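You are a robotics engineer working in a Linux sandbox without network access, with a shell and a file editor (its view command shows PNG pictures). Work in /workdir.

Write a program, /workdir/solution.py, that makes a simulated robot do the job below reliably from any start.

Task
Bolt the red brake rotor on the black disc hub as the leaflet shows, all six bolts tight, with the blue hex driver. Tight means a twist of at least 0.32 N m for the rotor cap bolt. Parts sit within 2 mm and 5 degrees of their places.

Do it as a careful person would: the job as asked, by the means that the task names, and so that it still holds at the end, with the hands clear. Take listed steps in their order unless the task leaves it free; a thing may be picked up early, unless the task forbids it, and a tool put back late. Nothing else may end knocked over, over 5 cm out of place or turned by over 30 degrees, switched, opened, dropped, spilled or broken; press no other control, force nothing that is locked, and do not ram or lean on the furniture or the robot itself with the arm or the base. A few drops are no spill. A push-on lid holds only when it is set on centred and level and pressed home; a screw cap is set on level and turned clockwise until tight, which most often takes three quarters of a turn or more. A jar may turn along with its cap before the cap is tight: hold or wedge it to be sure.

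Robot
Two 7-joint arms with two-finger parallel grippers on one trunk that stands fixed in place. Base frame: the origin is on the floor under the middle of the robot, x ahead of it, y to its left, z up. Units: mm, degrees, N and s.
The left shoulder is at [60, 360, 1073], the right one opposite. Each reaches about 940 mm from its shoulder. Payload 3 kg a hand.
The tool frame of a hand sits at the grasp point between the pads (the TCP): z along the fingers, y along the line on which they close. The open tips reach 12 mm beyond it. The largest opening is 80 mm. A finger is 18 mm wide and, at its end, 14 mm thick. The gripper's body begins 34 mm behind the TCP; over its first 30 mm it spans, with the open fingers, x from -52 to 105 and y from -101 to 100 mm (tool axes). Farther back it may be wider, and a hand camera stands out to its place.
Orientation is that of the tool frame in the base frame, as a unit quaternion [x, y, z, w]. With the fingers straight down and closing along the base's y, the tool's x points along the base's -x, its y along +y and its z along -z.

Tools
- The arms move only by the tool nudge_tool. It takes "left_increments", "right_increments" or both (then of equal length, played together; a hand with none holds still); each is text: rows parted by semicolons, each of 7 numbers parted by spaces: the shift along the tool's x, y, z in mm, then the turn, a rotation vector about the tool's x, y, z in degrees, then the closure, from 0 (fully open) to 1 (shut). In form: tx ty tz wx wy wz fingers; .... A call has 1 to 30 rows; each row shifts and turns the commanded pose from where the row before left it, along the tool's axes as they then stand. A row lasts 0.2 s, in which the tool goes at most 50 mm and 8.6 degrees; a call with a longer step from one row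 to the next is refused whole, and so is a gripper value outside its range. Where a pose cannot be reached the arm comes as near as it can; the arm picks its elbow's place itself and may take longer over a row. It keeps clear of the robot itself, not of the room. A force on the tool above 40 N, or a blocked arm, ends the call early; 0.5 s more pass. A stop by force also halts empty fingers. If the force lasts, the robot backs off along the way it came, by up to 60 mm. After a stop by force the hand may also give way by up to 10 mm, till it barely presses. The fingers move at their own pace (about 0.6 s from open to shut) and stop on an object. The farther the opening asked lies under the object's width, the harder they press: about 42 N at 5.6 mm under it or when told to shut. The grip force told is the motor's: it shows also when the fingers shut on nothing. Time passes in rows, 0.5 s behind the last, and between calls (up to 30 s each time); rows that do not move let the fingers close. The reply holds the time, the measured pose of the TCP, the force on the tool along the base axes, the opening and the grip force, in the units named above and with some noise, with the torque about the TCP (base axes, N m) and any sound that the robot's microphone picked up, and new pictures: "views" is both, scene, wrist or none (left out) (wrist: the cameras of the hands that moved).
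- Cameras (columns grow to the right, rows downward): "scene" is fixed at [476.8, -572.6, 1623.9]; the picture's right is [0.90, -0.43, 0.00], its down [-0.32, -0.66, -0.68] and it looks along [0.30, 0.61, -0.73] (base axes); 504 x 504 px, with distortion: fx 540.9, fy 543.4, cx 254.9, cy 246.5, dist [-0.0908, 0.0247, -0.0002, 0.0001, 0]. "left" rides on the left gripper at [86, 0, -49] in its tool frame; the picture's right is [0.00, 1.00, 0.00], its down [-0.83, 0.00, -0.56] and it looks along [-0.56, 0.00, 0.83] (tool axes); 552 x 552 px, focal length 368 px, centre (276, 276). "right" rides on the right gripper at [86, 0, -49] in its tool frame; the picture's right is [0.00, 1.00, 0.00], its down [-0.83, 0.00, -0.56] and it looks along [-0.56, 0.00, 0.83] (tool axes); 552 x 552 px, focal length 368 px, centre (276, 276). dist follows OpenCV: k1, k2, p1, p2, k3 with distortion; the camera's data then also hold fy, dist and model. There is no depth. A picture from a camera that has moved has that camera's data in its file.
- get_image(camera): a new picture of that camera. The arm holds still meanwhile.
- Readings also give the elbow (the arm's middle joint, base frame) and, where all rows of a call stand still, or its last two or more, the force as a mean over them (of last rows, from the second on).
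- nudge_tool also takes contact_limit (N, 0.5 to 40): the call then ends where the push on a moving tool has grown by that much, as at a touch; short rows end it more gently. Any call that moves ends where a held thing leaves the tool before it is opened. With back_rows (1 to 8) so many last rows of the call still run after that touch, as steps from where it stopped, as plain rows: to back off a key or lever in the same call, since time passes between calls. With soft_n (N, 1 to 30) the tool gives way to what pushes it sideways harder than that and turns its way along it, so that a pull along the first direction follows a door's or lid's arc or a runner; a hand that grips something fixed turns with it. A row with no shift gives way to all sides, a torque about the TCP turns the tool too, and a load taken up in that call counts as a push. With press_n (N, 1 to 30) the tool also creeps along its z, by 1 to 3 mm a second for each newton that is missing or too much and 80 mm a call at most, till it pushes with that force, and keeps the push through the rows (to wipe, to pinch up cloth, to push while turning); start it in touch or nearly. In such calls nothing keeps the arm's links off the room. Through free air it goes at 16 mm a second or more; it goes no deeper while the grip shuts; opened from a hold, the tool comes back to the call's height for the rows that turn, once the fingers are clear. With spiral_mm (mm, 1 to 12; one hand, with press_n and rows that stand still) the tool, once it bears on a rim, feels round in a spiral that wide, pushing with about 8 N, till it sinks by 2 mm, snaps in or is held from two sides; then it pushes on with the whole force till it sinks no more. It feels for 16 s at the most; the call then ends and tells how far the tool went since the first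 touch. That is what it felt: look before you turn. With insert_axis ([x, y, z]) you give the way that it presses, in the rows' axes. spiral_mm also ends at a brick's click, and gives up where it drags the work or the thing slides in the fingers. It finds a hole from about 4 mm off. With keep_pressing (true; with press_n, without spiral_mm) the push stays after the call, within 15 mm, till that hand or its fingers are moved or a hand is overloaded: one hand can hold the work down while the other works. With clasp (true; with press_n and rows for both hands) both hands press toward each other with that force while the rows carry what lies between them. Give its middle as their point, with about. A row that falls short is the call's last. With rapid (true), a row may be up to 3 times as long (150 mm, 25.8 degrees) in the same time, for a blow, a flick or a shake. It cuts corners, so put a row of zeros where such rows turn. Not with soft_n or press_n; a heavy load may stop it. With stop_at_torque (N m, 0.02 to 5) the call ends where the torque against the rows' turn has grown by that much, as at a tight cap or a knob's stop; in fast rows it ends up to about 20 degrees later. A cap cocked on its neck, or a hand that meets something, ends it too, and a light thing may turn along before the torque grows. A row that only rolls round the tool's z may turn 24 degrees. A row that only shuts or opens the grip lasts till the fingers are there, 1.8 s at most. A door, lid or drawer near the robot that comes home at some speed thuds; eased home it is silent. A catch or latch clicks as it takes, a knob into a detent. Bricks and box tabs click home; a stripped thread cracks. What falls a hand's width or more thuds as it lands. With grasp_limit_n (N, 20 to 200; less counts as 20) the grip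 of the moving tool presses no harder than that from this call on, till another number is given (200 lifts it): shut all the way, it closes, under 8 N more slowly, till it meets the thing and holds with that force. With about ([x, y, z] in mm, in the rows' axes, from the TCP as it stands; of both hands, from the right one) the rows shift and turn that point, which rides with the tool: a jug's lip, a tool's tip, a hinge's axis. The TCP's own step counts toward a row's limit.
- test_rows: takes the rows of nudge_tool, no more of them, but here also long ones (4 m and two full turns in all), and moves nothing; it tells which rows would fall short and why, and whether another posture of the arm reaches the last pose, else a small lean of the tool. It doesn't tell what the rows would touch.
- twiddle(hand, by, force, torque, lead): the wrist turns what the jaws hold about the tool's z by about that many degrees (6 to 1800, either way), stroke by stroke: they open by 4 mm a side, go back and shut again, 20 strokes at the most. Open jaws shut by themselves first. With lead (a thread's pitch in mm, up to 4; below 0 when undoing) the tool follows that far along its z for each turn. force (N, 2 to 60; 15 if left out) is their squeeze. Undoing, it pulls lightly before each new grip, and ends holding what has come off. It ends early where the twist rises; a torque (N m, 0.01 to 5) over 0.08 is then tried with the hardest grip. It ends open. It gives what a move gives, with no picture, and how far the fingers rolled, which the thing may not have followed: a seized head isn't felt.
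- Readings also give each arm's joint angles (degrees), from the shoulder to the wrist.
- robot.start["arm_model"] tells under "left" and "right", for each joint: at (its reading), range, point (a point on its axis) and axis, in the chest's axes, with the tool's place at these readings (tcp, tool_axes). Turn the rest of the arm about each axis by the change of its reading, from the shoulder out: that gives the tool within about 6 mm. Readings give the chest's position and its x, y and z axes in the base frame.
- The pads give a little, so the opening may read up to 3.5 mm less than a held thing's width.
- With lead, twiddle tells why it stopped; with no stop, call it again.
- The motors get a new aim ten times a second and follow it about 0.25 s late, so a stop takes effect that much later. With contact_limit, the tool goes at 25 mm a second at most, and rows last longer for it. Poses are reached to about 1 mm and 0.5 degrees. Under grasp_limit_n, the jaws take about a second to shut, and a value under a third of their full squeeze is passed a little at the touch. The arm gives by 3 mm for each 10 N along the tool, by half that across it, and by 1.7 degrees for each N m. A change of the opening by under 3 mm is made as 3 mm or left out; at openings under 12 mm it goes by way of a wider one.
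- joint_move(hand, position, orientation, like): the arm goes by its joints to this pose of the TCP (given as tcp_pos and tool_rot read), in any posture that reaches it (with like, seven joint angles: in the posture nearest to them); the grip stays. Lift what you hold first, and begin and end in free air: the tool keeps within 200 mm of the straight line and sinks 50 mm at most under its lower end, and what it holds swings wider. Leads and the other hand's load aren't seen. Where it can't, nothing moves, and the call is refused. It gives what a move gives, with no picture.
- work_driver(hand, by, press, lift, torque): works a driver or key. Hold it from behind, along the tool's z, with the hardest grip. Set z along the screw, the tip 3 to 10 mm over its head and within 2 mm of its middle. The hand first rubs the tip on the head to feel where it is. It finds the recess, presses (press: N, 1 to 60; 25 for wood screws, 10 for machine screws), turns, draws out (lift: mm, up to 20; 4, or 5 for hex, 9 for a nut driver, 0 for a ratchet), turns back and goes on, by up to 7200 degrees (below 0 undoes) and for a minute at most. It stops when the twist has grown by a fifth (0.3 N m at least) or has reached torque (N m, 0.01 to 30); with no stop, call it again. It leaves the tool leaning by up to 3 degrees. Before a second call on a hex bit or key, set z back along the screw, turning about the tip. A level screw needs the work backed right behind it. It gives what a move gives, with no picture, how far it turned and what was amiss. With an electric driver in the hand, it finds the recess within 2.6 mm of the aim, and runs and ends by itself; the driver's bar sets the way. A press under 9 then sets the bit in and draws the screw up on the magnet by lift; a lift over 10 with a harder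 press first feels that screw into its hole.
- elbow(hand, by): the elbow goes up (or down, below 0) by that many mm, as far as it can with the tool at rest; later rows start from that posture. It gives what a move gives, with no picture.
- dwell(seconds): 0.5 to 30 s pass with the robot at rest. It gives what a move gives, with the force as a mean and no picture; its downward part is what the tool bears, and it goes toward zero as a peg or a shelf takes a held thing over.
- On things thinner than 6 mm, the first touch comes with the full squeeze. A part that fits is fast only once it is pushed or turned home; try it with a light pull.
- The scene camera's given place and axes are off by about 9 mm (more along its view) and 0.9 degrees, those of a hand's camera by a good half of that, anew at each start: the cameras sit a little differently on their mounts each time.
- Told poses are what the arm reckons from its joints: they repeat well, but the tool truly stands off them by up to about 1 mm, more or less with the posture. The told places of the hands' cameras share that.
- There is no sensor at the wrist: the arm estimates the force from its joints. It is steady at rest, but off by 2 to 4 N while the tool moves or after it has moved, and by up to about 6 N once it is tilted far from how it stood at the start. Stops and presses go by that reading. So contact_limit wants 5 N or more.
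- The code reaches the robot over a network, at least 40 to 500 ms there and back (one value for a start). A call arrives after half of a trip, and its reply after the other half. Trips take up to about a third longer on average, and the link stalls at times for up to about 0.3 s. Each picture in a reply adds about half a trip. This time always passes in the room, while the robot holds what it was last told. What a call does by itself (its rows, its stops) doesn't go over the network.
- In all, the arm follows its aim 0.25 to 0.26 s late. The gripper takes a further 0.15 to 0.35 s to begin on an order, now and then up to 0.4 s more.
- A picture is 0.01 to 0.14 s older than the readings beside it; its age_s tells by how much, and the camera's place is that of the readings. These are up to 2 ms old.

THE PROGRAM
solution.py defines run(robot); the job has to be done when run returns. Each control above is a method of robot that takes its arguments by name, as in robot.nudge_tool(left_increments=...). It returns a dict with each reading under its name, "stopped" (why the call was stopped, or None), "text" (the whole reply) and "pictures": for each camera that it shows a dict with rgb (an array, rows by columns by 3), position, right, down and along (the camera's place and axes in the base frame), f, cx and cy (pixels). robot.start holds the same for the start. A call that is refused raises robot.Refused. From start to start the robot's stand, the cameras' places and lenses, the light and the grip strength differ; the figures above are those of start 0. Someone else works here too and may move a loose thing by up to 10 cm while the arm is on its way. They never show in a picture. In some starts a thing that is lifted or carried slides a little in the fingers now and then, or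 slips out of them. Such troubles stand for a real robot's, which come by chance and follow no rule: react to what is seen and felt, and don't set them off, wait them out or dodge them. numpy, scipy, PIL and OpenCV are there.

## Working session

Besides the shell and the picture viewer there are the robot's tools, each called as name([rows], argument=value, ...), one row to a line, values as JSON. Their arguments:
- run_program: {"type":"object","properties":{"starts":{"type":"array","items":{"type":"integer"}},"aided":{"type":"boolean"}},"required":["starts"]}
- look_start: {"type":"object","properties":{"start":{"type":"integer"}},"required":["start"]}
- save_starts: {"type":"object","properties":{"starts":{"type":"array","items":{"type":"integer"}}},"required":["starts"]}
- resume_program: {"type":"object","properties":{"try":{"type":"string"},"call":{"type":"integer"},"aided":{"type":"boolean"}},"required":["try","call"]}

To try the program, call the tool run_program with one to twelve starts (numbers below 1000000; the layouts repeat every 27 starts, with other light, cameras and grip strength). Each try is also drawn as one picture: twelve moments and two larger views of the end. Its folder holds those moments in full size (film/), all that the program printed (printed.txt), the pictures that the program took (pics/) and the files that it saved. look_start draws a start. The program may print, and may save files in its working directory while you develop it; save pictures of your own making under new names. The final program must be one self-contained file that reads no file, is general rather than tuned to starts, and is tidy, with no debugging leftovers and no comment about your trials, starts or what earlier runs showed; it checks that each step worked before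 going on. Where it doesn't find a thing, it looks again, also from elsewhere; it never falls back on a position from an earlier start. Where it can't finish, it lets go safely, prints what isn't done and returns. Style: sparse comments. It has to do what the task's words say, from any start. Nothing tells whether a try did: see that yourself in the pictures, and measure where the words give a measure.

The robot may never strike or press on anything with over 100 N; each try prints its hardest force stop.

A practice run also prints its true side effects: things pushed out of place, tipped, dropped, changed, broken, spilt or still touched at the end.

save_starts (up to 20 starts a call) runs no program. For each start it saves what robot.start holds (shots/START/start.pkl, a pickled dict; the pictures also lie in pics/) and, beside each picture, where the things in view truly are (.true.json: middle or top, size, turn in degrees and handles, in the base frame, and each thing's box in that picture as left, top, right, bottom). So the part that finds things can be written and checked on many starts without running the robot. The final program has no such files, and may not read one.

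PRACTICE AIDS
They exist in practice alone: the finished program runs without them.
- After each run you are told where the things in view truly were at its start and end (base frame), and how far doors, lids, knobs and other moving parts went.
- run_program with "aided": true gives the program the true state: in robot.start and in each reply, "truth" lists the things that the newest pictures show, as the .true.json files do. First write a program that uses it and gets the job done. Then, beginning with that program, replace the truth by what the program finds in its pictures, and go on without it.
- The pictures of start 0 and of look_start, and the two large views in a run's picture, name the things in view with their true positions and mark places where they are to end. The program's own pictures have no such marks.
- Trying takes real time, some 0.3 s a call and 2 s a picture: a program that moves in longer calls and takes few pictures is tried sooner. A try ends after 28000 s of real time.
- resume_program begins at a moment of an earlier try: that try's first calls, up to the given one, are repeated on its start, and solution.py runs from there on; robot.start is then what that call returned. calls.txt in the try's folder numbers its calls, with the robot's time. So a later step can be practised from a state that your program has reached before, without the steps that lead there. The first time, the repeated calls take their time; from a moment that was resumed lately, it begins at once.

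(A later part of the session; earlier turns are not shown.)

View /workdir/v/a.png

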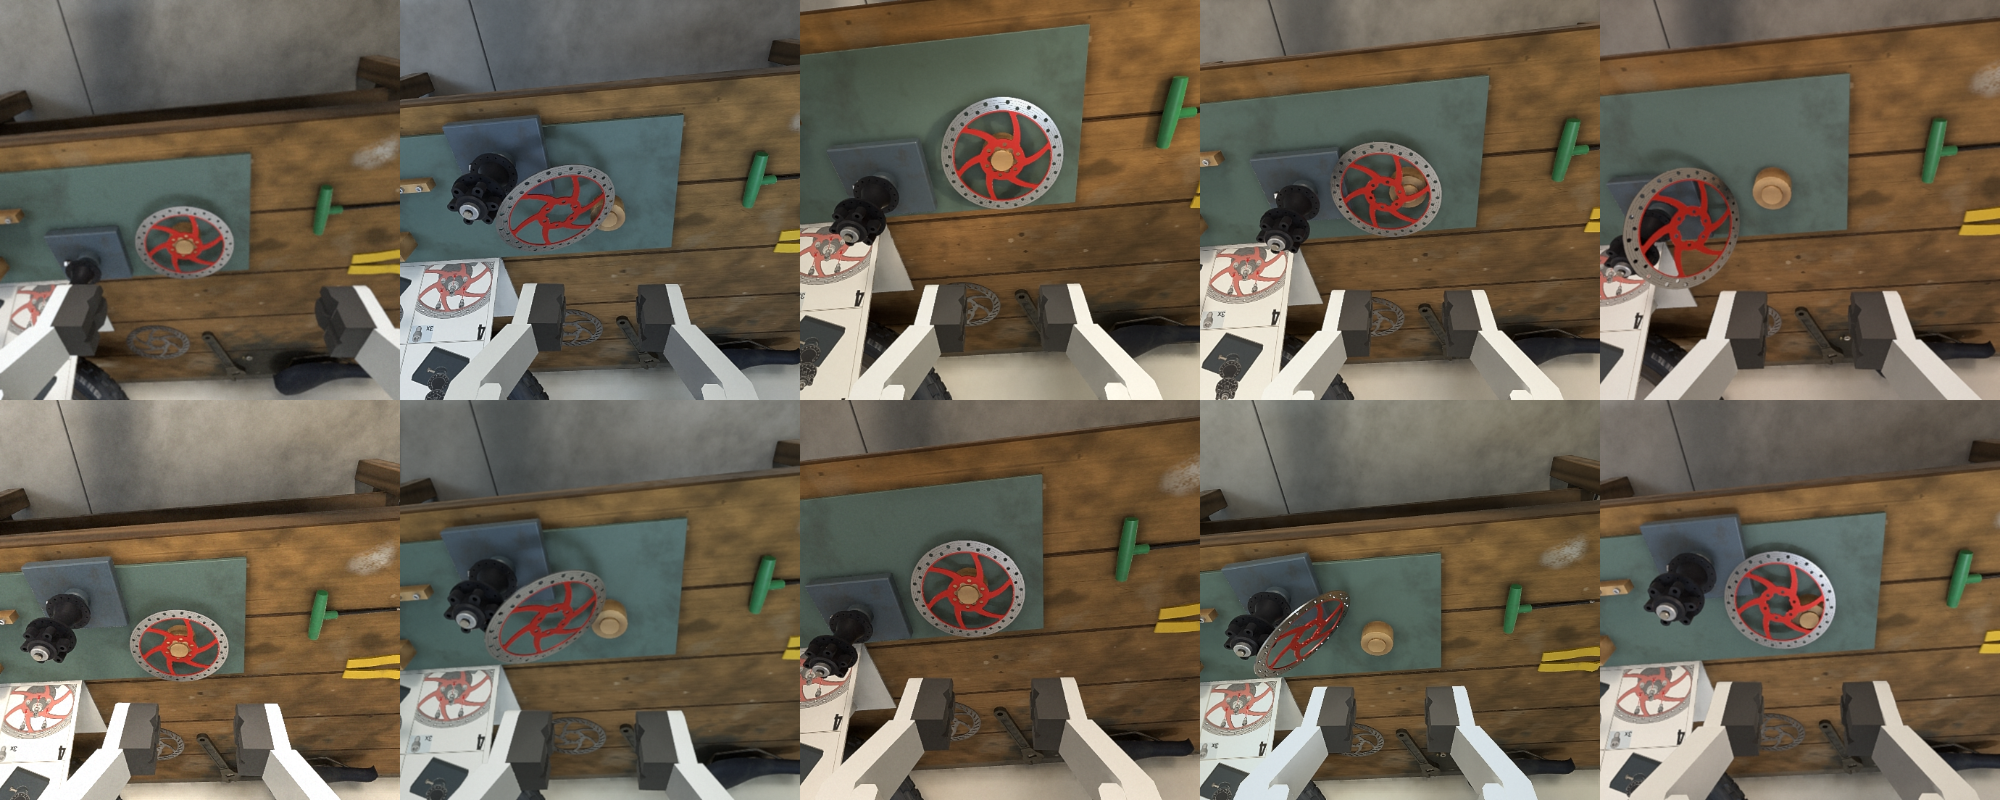

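```bash
cd /workdir && ls && ls dev && cat build.sh && cat dev/a_head.py dev/b_vis.py
```

```text
build.sh
dev
dev_018
dev_024
dev_031
dev_032
dev_033
dev_041
pics
resume.sh
runs
shots
solution.py
start0
v
a_head.py
b_vis.py
base.py
c_parts.py
cal1.npy
calL.pkl
calR.pkl
d_arm.py
dep.sh
drop.py
drop1.py
e1.py
e10.py
e2.py
e3.py
e4.py
e5.py
e6.py
e7.py
e8.py
e9.py
e_job.py
ed.py
h_rotor0.py
load.py
log.py
m1.py
m2.py
m3.py
m4.py
mont.py
multi.py
off.py
rect.npy
show.py
stop3.py
t1.py
t10.py
t11.py
t12.py
t13.py
t14.py
t15.py
t16.py
t2.py
t20.py
t21.py
t22.py
t23.py
t24.py
t25.py
t26.py
t27.py
t28.py
t3.py
t30.py
t31.py
t32.py
t33.py
t34.py
t35.py
t36.py
t4.py
t40.py
t41.py
t42.py
t43.py
t44.py
t45.py
t46.py
t47.py
t5.py
t6.py
t7.py
t8.py
t9.py
z_debug.py
#!/bin/bash
# build.sh [final | extra files]
cd /workdir
if [ "$1" = final ]; then cat dev/{a_head,b_vis,c_parts,d_arm,e_job}.py | grep -v '#D$' > solution.py
else cat dev/{a_head,b_vis,c_parts,d_arm,e_job,z_debug}.py "$@" > solution.py; fi
python3 -c "import ast;ast.parse(open('solution.py').read())" && wc -l solution.py
"""Bolts the brake rotor on the disc hub: the left arm sets the rotor, the right arm fits and drives the bolts."""
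import cv2
import numpy as np
from scipy.ndimage import map_coordinates
from scipy.optimize import least_squares
from scipy.spatial.transform import Rotation

UP = np.array([0.0, 0.0, 1.0])
DOWN = np.diag([-1.0, 1.0, -1.0])


class Trouble(Exception):
    pass


def vec(x=0.0, y=0.0, z=0.0):
    return np.array([x, y, z], float)


def rot(axis, degrees):
    return Rotation.from_euler(axis, degrees, degrees=True).as_matrix()


def spin(vector):
    return Rotation.from_rotvec(vector, degrees=True).as_matrix()


def polar(radius, degrees, z=0.0):
    a = np.radians(degrees)
    return np.stack(np.broadcast_arrays(radius * np.cos(a), radius * np.sin(a), z), -1)


def bearing(v):
    return np.degrees(np.arctan2(v[1], v[0]))


def level(v):
    return np.hypot(v[0], v[1])


def wrap(angle, period=360.0):
    return (angle + period / 2) % period - period / 2


def unit(v):
    return v / (np.linalg.norm(v, axis=-1, keepdims=True) + 1e-9)


class Pose:
    def __init__(self, p, R=np.eye(3)):
        self.p, self.R = np.array(p, float), np.array(R, float)

    def __call__(self, points):
        return np.asarray(points, float) @ self.R.T + self.p

    def __matmul__(self, other):
        return Pose(self(other.p), self.R @ other.R)

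    def inverse(self):
        return Pose(-self.p @ self.R, self.R.T)

    def moved(self, shift, turn=(0, 0, 0)):
        return Pose(self.p + shift, spin(turn) @ self.R)

    @property
    def yaw(self):
        return bearing(self.R[:, 0])

    @property
    def tilt(self):
        return np.degrees(np.arccos(min(1.0, abs(self.R[2, 2]))))


def upright(p, yaw):
    return Pose(p, rot('z', yaw))


# ---------------------------------------------------------------- pictures

CHANNELS = {'light': (.33, .34, .33), 'dark': (-.33, -.34, -.33), 'red': (1, -.7, -.3), 'blue': (-.7, -.3, 1),
            'wood': (1, -.3, -.7), 'cool': (0, .5, .5)}
CAMERA = Pose([86, 0, -48.9], Rotation.from_matrix([[0, -.8271, -.5621], [1, 0, 0], [0, -.5621, .8271]]).as_matrix())


class View:
    """A hand camera's picture. mount, the camera's offset from its nominal place, is shared by its pictures."""

    def __init__(self, picture, tcp, mount, opening):
        axes = np.array([picture['right'], picture['down'], picture['along']]).T
        self.tool = Pose(tcp, Rotation.from_matrix(axes).as_matrix() @ CAMERA.R.T)
        self.nominal = self.tool @ CAMERA
        self.rgb = picture['rgb'].astype(np.float32)
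        self.f, self.centre = picture['f'], np.array([picture['cx'], picture['cy']]) - 0.5
        self.mount, self.opening = mount, opening
        self.cache = {'all': np.ones(self.rgb.shape[:2], np.float32)}
        self.cache['free'] = self.cache['all'].copy()
        for side in (1, -1):
            for ys, zs in (((-.5, 15), (-5, 12)), ((8, 30), (-34, -4))):
                self.hide(self.tool(box((-9.5, 9.5), side * (opening / 2 + np.array(ys)), zs)))

    def hide(self, solid):
        cv2.fillConvexPoly(self.cache['free'], cv2.convexHull(self.project(solid).astype(np.int32)), 0)

    def camera(self, mount=None):
        mount = self.mount if mount is None else mount
        return self.nominal @ Pose(mount[:3], spin(mount[3:]))

    def project(self, points, mount=None):
        q = self.camera(mount).inverse()(points)
        return q[..., :2] / np.maximum(q[..., 2:], 1.0) * self.f + self.centre

    def channel(self, name):
        if name not in self.cache:
            if name in CHANNELS:
                image = cv2.GaussianBlur(self.rgb @ np.float32(CHANNELS[name]), (0, 0), 0.7)
            elif name == 'black':
                light = self.channel('light')
                image = np.clip(2.6 - 3 * light / np.median(light), 0, 1)
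            elif name == 'log':
                image = np.log(self.channel('light') + 8)
            elif name == 'gloom':
                image = -60 * self.channel('log')
            else:
                image = self.channel(name[:-4]) / (self.channel('light') + 15)
            self.cache[name] = image
        return self.cache[name]

    def sample(self, name, uv):
        return map_coordinates(self.channel(name), [uv[..., 1], uv[..., 0]], order=1)

    def plan(self, name, centre, half, step):
        """The level plane through centre as seen from above (rows along y), and where the picture covers it."""
        axis = np.arange(-half, half + step / 2, step)
        grid = np.dstack([*np.meshgrid(axis, axis), np.zeros((len(axis),) * 2)]) + centre
        uv = self.project(grid).astype(np.float32)
        image, free = (cv2.remap(self.channel(n), uv[..., 0], uv[..., 1], cv2.INTER_LINEAR) for n in (name, 'free'))
        return image, free > 0.99


class Edge:
    """A closed flat outline, counterclockwise round where the channel is high, on a wall that deep."""

    def __init__(self, points, channel, wall=0.0, step=4.0):
        ring = np.vstack([points, points[:1]])
        s = np.r_[0, np.cumsum(np.linalg.norm(np.diff(ring, axis=0), axis=1))]
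        at = np.linspace(0, s[-1], max(6, int(s[-1] / step)), endpoint=False) + 0.3

        def on_ring(d):
            return np.stack([np.interp(d, s, ring[:, i], period=s[-1]) for i in range(3)], -1)

        self.points, self.tangents = on_ring(at), unit(on_ring(at + step / 4) - on_ring(at - step / 4))
        self.channel, self.wall = channel, wall

    def samples(self, camera):
        outward = np.cross(self.tangents, UP)
        sight = self.points - camera.p
        shows_wall = np.sum(outward * sight, 1) < 0
        normals = unit(np.cross(sight, self.tangents))
        return self.points - np.outer(shows_wall, UP) * self.wall, normals


class Solid:
    """A convex body on which the channel is high; it is seen by its silhouette."""

    def __init__(self, points, channel, step=4.0):
        self.points, self.channel, self.step = np.reshape(points, (-1, 3)), channel, step

    def samples(self, camera):
        q = camera.inverse()(self.points)
        hull = cv2.convexHull(np.float32(q[:, :2] / np.maximum(q[:, 2:], 1.0)), returnPoints=False).ravel()
        ring = self.points[np.r_[hull, hull[0]]]
        s = np.r_[0, np.cumsum(np.linalg.norm(np.diff(ring, axis=0), axis=1))]
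        at = np.arange(self.step / 2, s[-1], self.step)
        points = np.stack([np.interp(at, s, ring[:, i]) for i in range(3)], -1)
        tangents = np.diff(ring, axis=0)[np.searchsorted(s, at) - 1]
        return points, unit(np.cross(tangents, points - camera.p))


class Line:
    """A straight edge; the channel falls toward outward."""

    def __init__(self, start, end, outward, channel, n=10):
        self.points, self.outward, self.channel = np.linspace(start, end, n), outward, channel

    def samples(self, camera):
        normals = unit(np.cross(self.points - camera.p, self.points[-1] - self.points[0]))
        return self.points, normals * np.sign(normals @ self.outward)[:, None]


def circle(radius, centre=(0, 0, 0), n=24):
    return polar(radius, np.arange(n) * 360 / n) + centre


def cylinder(radius, low, high, centre=(0, 0, 0)):
    return np.vstack([circle(radius, vec(z=z) + centre) for z in (low, high)])


def box(xs, ys, zs):
    return np.array([[x, y, z] for x in xs for y in ys for z in zs], float)


def find_edges(view, model, pose, reach, within='free'):
    """Model points in view, their normals in the picture, and the best edge within reach pixels of each."""
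    camera = pose.inverse() @ view.camera()
    offsets = np.arange(-reach - 1.5, reach + 1.6, 0.5)
    found = []
    for channel in sorted({piece.channel for piece in model}):
        points, normals = map(np.vstack, zip(*(piece.samples(camera) for piece in model if piece.channel == channel)))
        uv = view.project(pose(points))
        normals = unit((normals @ camera.R)[:, :2])
        line = uv[:, None] + offsets[:, None] * normals[:, None]
        seen = view.sample(within, line[:, [0, -1]]).min(1) > 0.99
        points, normals, uv, line = points[seen], normals[seen], uv[seen], line[seen]
        profile = view.sample(channel, line)
        fall, inner = profile[:, :-4] - profile[:, 4:], offsets[2:-2]
        peaks = (fall[:, 1:-1] >= fall[:, :-2]) & (fall[:, 1:-1] > fall[:, 2:])
        best = np.argmax(peaks * fall[:, 1:-1] * np.exp(-0.5 * (inner[1:-1] / reach) ** 2), 1) + 1
        row = np.arange(len(best))
        a, b, c = fall[row, best - 1], fall[row, best], fall[row, best + 1]
        offset = inner[best] + 0.25 * (a - c) / np.minimum(a - 2 * b + c, -1e-6)
        weight = peaks[row, best - 1] * np.clip((b - 2) / (4 + 0.1 * view.sample('light', uv)), 0, 1)
        found.append(np.c_[points, normals, uv + np.clip(offset, -reach, reach)[:, None] * normals, weight])
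    return np.vstack(found)


LEVEL, FLAT, FREE = (0, 1, 2, 5), (0, 1, 5), (0, 1, 2, 3, 4, 5)


def pad_outline(opening):
    edges = [((8.7, 9.55, -3), (8.7, 9.5, 9.5), (0, 1, 0)), ((-7.5, 8, -4.75), (7.5, 8, -4.75), (0, 1, 0)),
             ((8.7, 7.5, 11.06), (8.7, 1.5, 11.06), (0, 0, 1)), ((-8.7, 1.5, -4.3), (-8.7, 6.5, -4.3), (-1, 0, 0))]
    return [Line(*((np.add(p, vec(y=opening / 2)) * side) for p in (a, b)), np.multiply(out, side), 'dark')
            for side in ([1, 1, 1], [1, -1, 1]) for a, b, out in edges]


def softened(miss, scale):
    return np.sign(miss) * scale * np.sqrt(np.log1p((miss / scale) ** 2))


def misses(view, pose, edges, mount=None):
    return np.sum((view.project(pose(edges[:, :3]), mount) - edges[:, 5:7]) * edges[:, 3:5], 1)


def match(model, views, pose):
    """The share of the outline that lies on edges, in the picture where it is least."""
    found = [(v, find_edges(v, model, pose, 2)) for v in views]
    return min(np.sum((abs(misses(v, pose, e)) < 1) & (e[:, 7] > 0.25)) / max(len(e), 10) for v, e in found)


def fit(model, views, pose, free=LEVEL, reaches=(6, 4, 2.5, 2), calibrate=False):
    """Refines the free parts of a pose and, on request, the camera's mount."""
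    mount, n = views[0].mount, len(free)

    def changed(x):
        step = np.zeros(6)
        step[list(free)] = x[:n]
        return pose.moved(step[:3], step[3:])

    def cost(x):
        at, trial = changed(x), mount + x[n:] if calibrate else None
        miss = np.concatenate([misses(v, fixed or at, e, trial) for v, fixed, e in found])
        prior = trial / np.repeat([5, .5 if model else .01], 3) if calibrate else []
        return np.r_[softened(miss, reach / 4) * np.sqrt(weights), prior, x[:n] * 0.02]

    for reach in reaches:
        found = [(v, None, find_edges(v, model, pose, reach)) for v in views if model]
        if calibrate:
            found += [(v, v.tool, find_edges(v, pad_outline(v.opening), v.tool, reach, 'all')) for v in views]
        weights = np.concatenate([e[:, 7] for _, _, e in found])
        if weights.sum() < 4:
            break
        x = least_squares(cost, np.zeros(n + 6 * calibrate), x_scale='jac', max_nfev=15).x
        pose = changed(x)
        if calibrate:
            mount += x[n:]
    return pose


def seat_camera(view):
    """Finds the camera's place on its mount from the finger pads in its picture."""
    camera = view.tool.inverse() @ view.camera()
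    points, normals = map(np.vstack, zip(*(line.samples(camera) for line in pad_outline(view.opening))))
    across = 3 * unit((normals @ camera.R)[:, :2])
    shifts = box(*[np.arange(-16, 16.5)] * 2, np.arange(-20, 20.5))
    q = camera.inverse()(points) - shifts[:, None]
    uv = np.float32(q[..., :2] / q[..., 2:] * view.f + view.centre)
    step = np.clip(view.sample('log', uv + across) - view.sample('log', uv - across), -.2, .6)
    step = step.reshape(len(shifts), 8, -1).mean(2)
    view.mount[:3] += shifts[np.argmax(step[:, [0, 1, 4, 5]].min(1) + step.mean(1))]
    fit([], [view], view.tool, (), calibrate=True)


def stencil(polygons, half, step, yaw):
    """A plan-view template from (outline, value) pairs."""
    fine, size = step / 4, int(half / step) * 2 + 1
    image = np.zeros((size * 4,) * 2, np.float32)
    for outline, value in polygons:
        pixels = (outline @ rot('z', yaw).T)[:, :2] / fine + size * 2 - 0.5
        cv2.fillPoly(image, [np.round(pixels).astype(np.int32)], value)
    return cv2.resize(image, (size, size), interpolation=cv2.INTER_AREA)


def correlate(image, template):
    return cv2.filter2D(np.float32(image), -1, template, borderType=cv2.BORDER_CONSTANT)


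def peak(score, centre, step):
    row, column = np.unravel_index(np.argmax(score), score.shape)
    return score[row, column], centre + vec(column - score.shape[1] // 2, row - score.shape[0] // 2) * step


def search(views, mark, polygons, size, centre, half, step, heights, yaws):
    """The level pose at which a template's marked parts show mark(view) and its negative parts do not."""
    templates = [stencil(polygons, size, step, yaw) for yaw in yaws]
    templates = [t / np.where(t > 0, t[t > 0].sum(), -t[t < 0].sum()) for t in templates]
    best = -1.0, None
    for z in heights:
        at = vec(centre[0], centre[1], z)
        plans = [mark(view, at, half + size, step) for view in views]
        image = sum(p * seen for p, seen in plans) / np.maximum(sum(seen for _, seen in plans), 1)
        for yaw, template in zip(yaws, templates):
            score, p = peak(correlate(image, np.float32(template)), at, step)
            if score > best[0]:
                best = score, upright(p, yaw)
    return best[1], best[0]


def tint(name, low, high):
    def mark(view, *where):
        image, seen = view.plan(name + 'ness', *where)
        return np.clip((image - low) / (high - low), 0, 1), seen
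    return mark
```

```bash
cd /workdir && cat dev/c_parts.py
```

```text
# ---------------------------------------------------------------- the parts

HOLE_RADIUS = 22.0
HOLES = -3.0 + 60 * np.arange(6)

# Rotor: the origin is the middle of its top face. A window is given by radius and the angles of its two sides.
WINDOW = np.array([[29.5, -15, 14], [31, -19.2, 19.6], [34, -18.7, 23.7], [36, -17.8, 25.9], [39, -16.1, 29.5],
                   [42, -14.5, 32.5], [45, -12.7, 35.7], [48, -11.1, 38.4], [51, -9.2, 41.3], [54, -7.5, 43.9],
                   [57, -5.6, 46.6], [60, -3.9, 48.8], [62, -2.5, 48.6], [63, 0, 46]])
WINDOWS = [np.vstack([polar(WINDOW[:, 0], WINDOW[:, 2]), polar(63, np.arange(42, 0, -4)),
                      polar(WINDOW[::-1, 0], WINDOW[::-1, 1]), polar(29.5, np.arange(-10, 14, 5))]) @ rot('z', a)
           for a in range(0, 360, 60)]
ROTOR = ([Edge(w, 'red', wall=2) for w in WINDOWS]
         + [Edge(circle(65.2, n=90), 'red'), Edge(circle(79.7, n=90), 'light', wall=0.8)]
         + [Edge(circle(2.4, polar(69 if k % 2 else 74.5, 10 * k, -0.3)), 'dark', step=2.5) for k in range(36)])
ROTOR_PLAN = [(circle(80), -1), (circle(65), 1), (circle(18), -1)] + [(w, -1) for w in WINDOWS]
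PEG_HEIGHT = 30.0


def find_rotor(views, centre, half, heights):
    guess, score = search(views, tint('red', .45, .8), ROTOR_PLAN, 82, centre, half, 2.5, heights, range(-30, 30, 5))
    return guess if score > 0.35 else None


# Hub: the origin is on its axis, level with the tops of the six bosses.
HUB_HEIGHT, UNDER_FLANGE = 121.0, -21.6
CAP = [Solid(cylinder(9.45, 4.8, 9.8), 'light', 2)]
FLANGES = [Solid(cylinder(29, z, z + 3.3), 'dark') for z in (UNDER_FLANGE, -71.5)]
HUB_BODY = CAP + FLANGES
HUB_HOLES = [Edge(circle(2.3, polar(HOLE_RADIUS, a)), 'dark', step=1.5) for a in HOLES]


def find_hub(views, centre, half, z):
    step, score = 2.0, 0
    for height, outer, inner, weight in ((-19, 27, 0, 1), (-70, 27, 0, 1), (9, 7, 0, -.7), (0, 21, 14, .7),
                                         (-19, 42, 34, -1), (-70, 42, 34, -1)):
        plans = [view.plan('black', vec(centre[0], centre[1], z + height), half + 44, step) for view in views]
        image = sum(p * seen for p, seen in plans) / np.maximum(sum(seen for _, seen in plans), 1)
        ring = stencil([(circle(outer), 1), (circle(inner), 0)], outer + 2, step, 0)
        score = score + weight * correlate(image, ring / ring.sum())
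    score, p = peak(score, vec(centre[0], centre[1], z), step)
    return Pose(p) if score > 1.0 else None


def fit_hub(views, guess):
    body = fit(HUB_BODY, views, guess, (0, 1, 2), (9, 6, 4, 2.5))

    def hole_contrast(yaw):
        holes = body.p + polar(HOLE_RADIUS, HOLES + yaw)[:, None]
        return sum(np.median(v.sample('log', v.project(holes + circle(3.5, n=12))), 1).sum()
                   - v.sample('log', v.project(holes + circle(1, n=6))).mean(1).sum() for v in views)

    yaw = max(np.arange(-30, 30), key=hole_contrast)
    return fit(HUB_BODY + HUB_HOLES, views, upright(body.p, yaw), reaches=(3, 2, 2))


def oblong(x, y):
    return np.array([[-x, -y, 0], [x, -y, 0], [x, y, 0], [-x, y, 0]], float)


# Rack: the origin is the middle of its top face; it runs along its y.
RACK_HEIGHT = 18.0
SLOTS = [vec(y=y) for y in range(70, -71, -28)]
RACK = [Solid(box((-7.1, 7.1), (-81.8, 81.8), (-RACK_HEIGHT, 0)), 'wood', 3)]


def head_at(top):
    return Edge(circle(4.0, top - UP * 0.7), 'cool', step=1.2)


# Bolt: the origin is the middle of the head's top.
HEAD_HEIGHT, BOLT_LENGTH = 5.0, 13.0
HEAD = [head_at(vec())]
SHANK = [Solid(cylinder(2.35, 1.25 - BOLT_LENGTH, -6), 'cool', 0.5)]


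def find_rack(views, centre, half, heights):
    plan = [(oblong(32, 102), -1), (oblong(8, 82), 1)]
    middles = np.asarray(heights) - RACK_HEIGHT / 2
    guess, score = search(views, tint('wood', .1, .3), plan, 108, centre, half, 2.0, middles, range(-45, 46, 3))
    return guess.moved(UP * RACK_HEIGHT / 2) if score > 0.55 else None


# Driver: the origin is the middle of the handle, which runs along its x. Block: the origin is the mouth of its hole.
def rounded_box(x, y, z, r):
    ball = np.vstack([circle(r * np.cos(a), vec(z=r * np.sin(a)), 16) for a in np.radians(np.arange(-90, 91, 22.5))])
    return box((r - x, x - r), (r - y, y - r), (r - z, z - r))[:, None] + ball


TIP = vec(z=-113.7)
HANDLE = [Solid(rounded_box(38.7, 8.25, 9.35, 4.5), 'blue', 1.5)]
SHAFT = [Solid(cylinder(1.65, 0, 35), 'gloom', 1), Line((-1.75, -0.7, 0), (-1.75, 0.7, 0), (-1, 0, 0), 'gloom', 30)]
BLOCK_HEIGHT = 39.5
BLOCK = [Solid(box((-15.9, 15.9), (-15.9, 15.9), (-BLOCK_HEIGHT, 0)), 'wood', 3)]


def find_driver(views, centre, half, heights):
    plan = [(oblong(52, 26), -1), (oblong(40, 9), 1)]
    guess, score = search(views, tint('blue', .25, .55), plan, 60, centre, half, 2.0, heights, range(0, 180, 6))
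    return guess if score > 0.45 else None


def shaft_end(view, handle):
    """Follows the dark shaft outward; gives how far its end lies off the model's tip, along the handle."""
    along = np.arange(25, -35, -0.25)
    light = view.sample('log', view.project(handle(TIP + np.outer(along, vec(1)))))
    return along[np.argmax(light > np.median(light[:40]) + 0.5)] + 1.75
```

```bash
cd /workdir && cat dev/d_arm.py
```

```text
# ---------------------------------------------------------------- the arms

REACH, ROLLS = 709.0, (-112, 195)
FINGERTIP, PAD_HEEL = 12.0, vec(-9, 0, -4.75)
GRIP_WIDTHS = {'rotor': 17.3, 'bolt': 6.8, 'driver': 17.0}
# Boxes (x range, y range, front z) in the tool frame; each runs back along the arm without end.
HAND = [((-22, 22), (-104, 104), -34), ((-52, 0), (-18, 18), -38), ((0, 105), (-15, 15), -38),
        ((-44, 44), (-44, 44), -100), ((-75, -20), (-75, -20), -105)]


def hand_pose(p, yaw, pitch=0.0):
    """Fingers down. At yaw 0 the camera is on the robot's side; a pitch swings the fingers away from the camera."""
    return Pose(p, rot('z', yaw) @ rot('y', -pitch) @ DOWN)


def gap(boxes, points):
    x, y, z = points.T
    return min(np.sqrt((x - np.clip(x, *xs)) ** 2 + (y - np.clip(y, *ys)) ** 2 + np.maximum(z - front, 0) ** 2).min(initial=999)
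               for xs, ys, front in boxes)


def hand_clearance(tool, points):
    return gap(HAND, tool.inverse()(points))


def finger_clearance(tool, opening, points):
    return gap([((-9.2, 9.2), sorted(side * (opening / 2 + np.array(ys))), front) for side in (1, -1)
                for ys, front in (((0, 14.5), FINGERTIP), ((8, 30), -4))], tool.inverse()(points))


class Arm:
    def __init__(self, robot, side):
        self.robot, self.side, self.hand = robot, side, 1 if side == 'right' else -1
        self.shoulder = robot.start['chest position'] + vec(60, -360 * self.hand)
        self.closure, self.opening, self.floor, self.holds, self.mount = 0.0, 80.0, 1000.0, None, np.zeros(6)
        self.read(robot.start)
        self.aim = self.source = self.pose
        seat_camera(View(robot.start['pictures'][side], self.pose.p, self.mount, self.width))

    def read(self, reply):
        names = 'tcp_pos', 'tool_rot', 'gripper_width', 'ft_force', 'torque'
        p, quaternion, self.width, self.force, torque = (reply[f'{self.side}_{name}'] for name in names)
        self.pose = Pose(p, Rotation.from_quat(quaternion).as_matrix())
        self.twist = -self.pose.R[:, 2] @ torque

    def spare(self, pose):
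        """How much farther the arm could stretch at this pose."""
        x, y, z = pose.inverse()(self.shoulder) + vec(z=207)
        return REACH - np.hypot(z, np.hypot(x, y) - 88)

    def split(self, pose):
        """Place, lean (a rotation vector) and yaw, the yaw unwound to the wrist's range."""
        lean = unit(np.cross(pose.R[:, 2], UP)) * pose.tilt
        azimuth = bearing(pose.p - self.shoulder)
        roll = self.hand * (bearing(spin(-lean) @ -pose.R[:, 0]) - azimuth)
        return np.r_[pose.p, lean, azimuth + self.hand * (wrap(roll - 45) + 45)]

    def can_roll(self, pose):
        return ROLLS[0] <= self.hand * (self.split(pose)[6] - bearing(pose.p - self.shoulder)) <= ROLLS[1]

    def reaches(self, pose):
        return self.spare(pose) >= 0 and self.can_roll(pose)

    def yaw_at(self, place, roll):
        return bearing(place - self.shoulder) + self.hand * roll

    def leaned(self, pose, pivot):
        """The pose, swung about the pivot toward the shoulder until the arm reaches it."""
        axis = unit(np.cross(UP, self.shoulder - pivot))
        for angle in np.arange(0, 45, 0.25):
            swung = Pose(pivot, spin(axis * angle)) @ pose.moved(-pivot)
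            if self.spare(swung) >= 0:
                return swung
        raise Trouble(f'out of the {self.side} arm\'s reach')

    def send(self, rows, **options):
        """Runs the rows; tells whether one of the stops that were asked for ended them."""
        text = '; '.join(' '.join(f'{v:.4f}' for v in (*row, self.closure)) for row in rows)
        reply = self.robot.nudge_tool(**{f'{self.side}_increments': text}, **options)
        self.read(reply)
        stop = reply['stopped']
        if stop or 'out of reach' in reply['text']:
            self.aim = self.pose
        if self.holds and (abs(self.width - GRIP_WIDTHS[self.holds]) > 2.5 or 'left the tool' in (stop or '')):
            lost, self.holds = self.holds, None
            raise Trouble(f'the {lost} is not in the fingers')
        if stop and 'asked' not in stop and 'left the tool' not in stop and 'contact_limit' not in options:
            raise Trouble(f'the {self.side} hand was {stop}')
        return bool(stop)

    def go(self, *goals, mm=45.0, degrees=8.0, hold=0, **options):
        poses, start = [], self.split(self.aim)
        for end in map(self.split, goals):
            step = end - start
            n = int(np.ceil(max(np.linalg.norm(step[:3]) / mm, np.linalg.norm(step[3:]) / degrees) - 1e-3))
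            poses += [Pose(s[:3], spin(s[3:6]) @ rot('z', s[6]) @ DOWN) for s in np.linspace(start, end, n + 1)[1:]]
            start = end
        poses += [poses[-1] if poses else self.aim] * hold
        for first in range(0, len(poses), 30):
            rows = []
            for pose in poses[first:first + 30]:
                step, self.aim = self.aim.inverse() @ pose, pose
                rows.append([*step.p, *Rotation.from_matrix(step.R).as_rotvec(degrees=True)])
            if self.send(rows, **options):
                return True
        return False

    def travel(self, goal, **options):
        """Back along the fingers until all is clear, across, and in along the fingers."""
        def raised(pose):
            rise = max(0, self.floor + 100 * (self.holds == 'driver') - pose.p[2])
            return self.leaned(pose @ Pose(vec(z=rise / pose.R[2, 2])), pose.p)

        self.go(raised(self.aim), raised(goal), goal, **options)

    def correct(self):
        """Takes half of the measured miss into the aim; the other half is the joints' friction."""
        turn = Rotation.from_matrix(self.pose.R @ self.aim.R.T).as_rotvec(degrees=True)
        self.aim = self.aim.moved((self.pose.p - self.aim.p) / 2, turn / 2)

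    def settle(self, goal):
        for _ in range(3):
            self.go(goal, mm=4, hold=2)
            if level(self.pose.p - goal.p) < 0.4:
                break
            self.correct()

    def roll(self, angle, pivot, step, before=(), after=0, **options):
        """Turns about the tool's z through a point of the tool, clockwise as seen from above."""
        n = int(np.ceil(abs(angle) / step))
        self.aim = self.aim @ Pose(pivot + vec(z=sum(before)), rot('z', angle)) @ Pose(-pivot)
        rows = [[0, 0, z, 0, 0, 0] for z in before] + [[0, 0, 0, 0, 0, angle / n]] * n + [[0] * 6] * after
        return self.send(rows, about=pivot.round(2).tolist(), **options)

    def touch(self, goal, mm=1.0, limit=5, slack=2):
        """Goes toward the goal until something is in the way; tells whether something is."""
        way = unit(goal.p - self.aim.p)
        for _ in range(3):
            before = self.pose.p
            if not self.go(goal, mm=mm, contact_limit=limit) or (self.pose.p - before) @ way < 1:
                break
        return (goal.p - self.pose.p) @ way > slack

    def open(self, width):
        self.closure, self.opening, self.holds = 1 - width / 80, width, None
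        self.go(hold=1)

    def shut(self, name):
        self.closure = 1.0
        self.go(hold=1)
        self.holds, self.source = name, self.pose
        self.go(hold=1)

    def let_go(self):
        """Sets what the hand holds down where it was taken, and opens."""
        if self.holds:
            self.travel(self.leaned(self.source.moved(UP * 60), self.source.p), mm=25, hold=2)
            self.touch(self.source.moved(-UP), 2, 7)
        self.open(self.opening)

    def look(self):
        view = View(self.robot.get_image(camera=self.side)['pictures'][self.side], self.pose.p, self.mount, self.width)
        self.pose = view.tool
        self.correct()
        return view

    def look_at(self, target, distance, roll=0.0, pitch=0.0):
        R = hand_pose(target, self.yaw_at(target, roll), pitch).R
        self.travel(self.leaned(Pose(target - R @ CAMERA(vec(z=distance)), R), target), hold=2)
        return self.look()

    def park(self):
        self.travel(hand_pose(vec(400, -400 * self.hand, 1150), 0))
```

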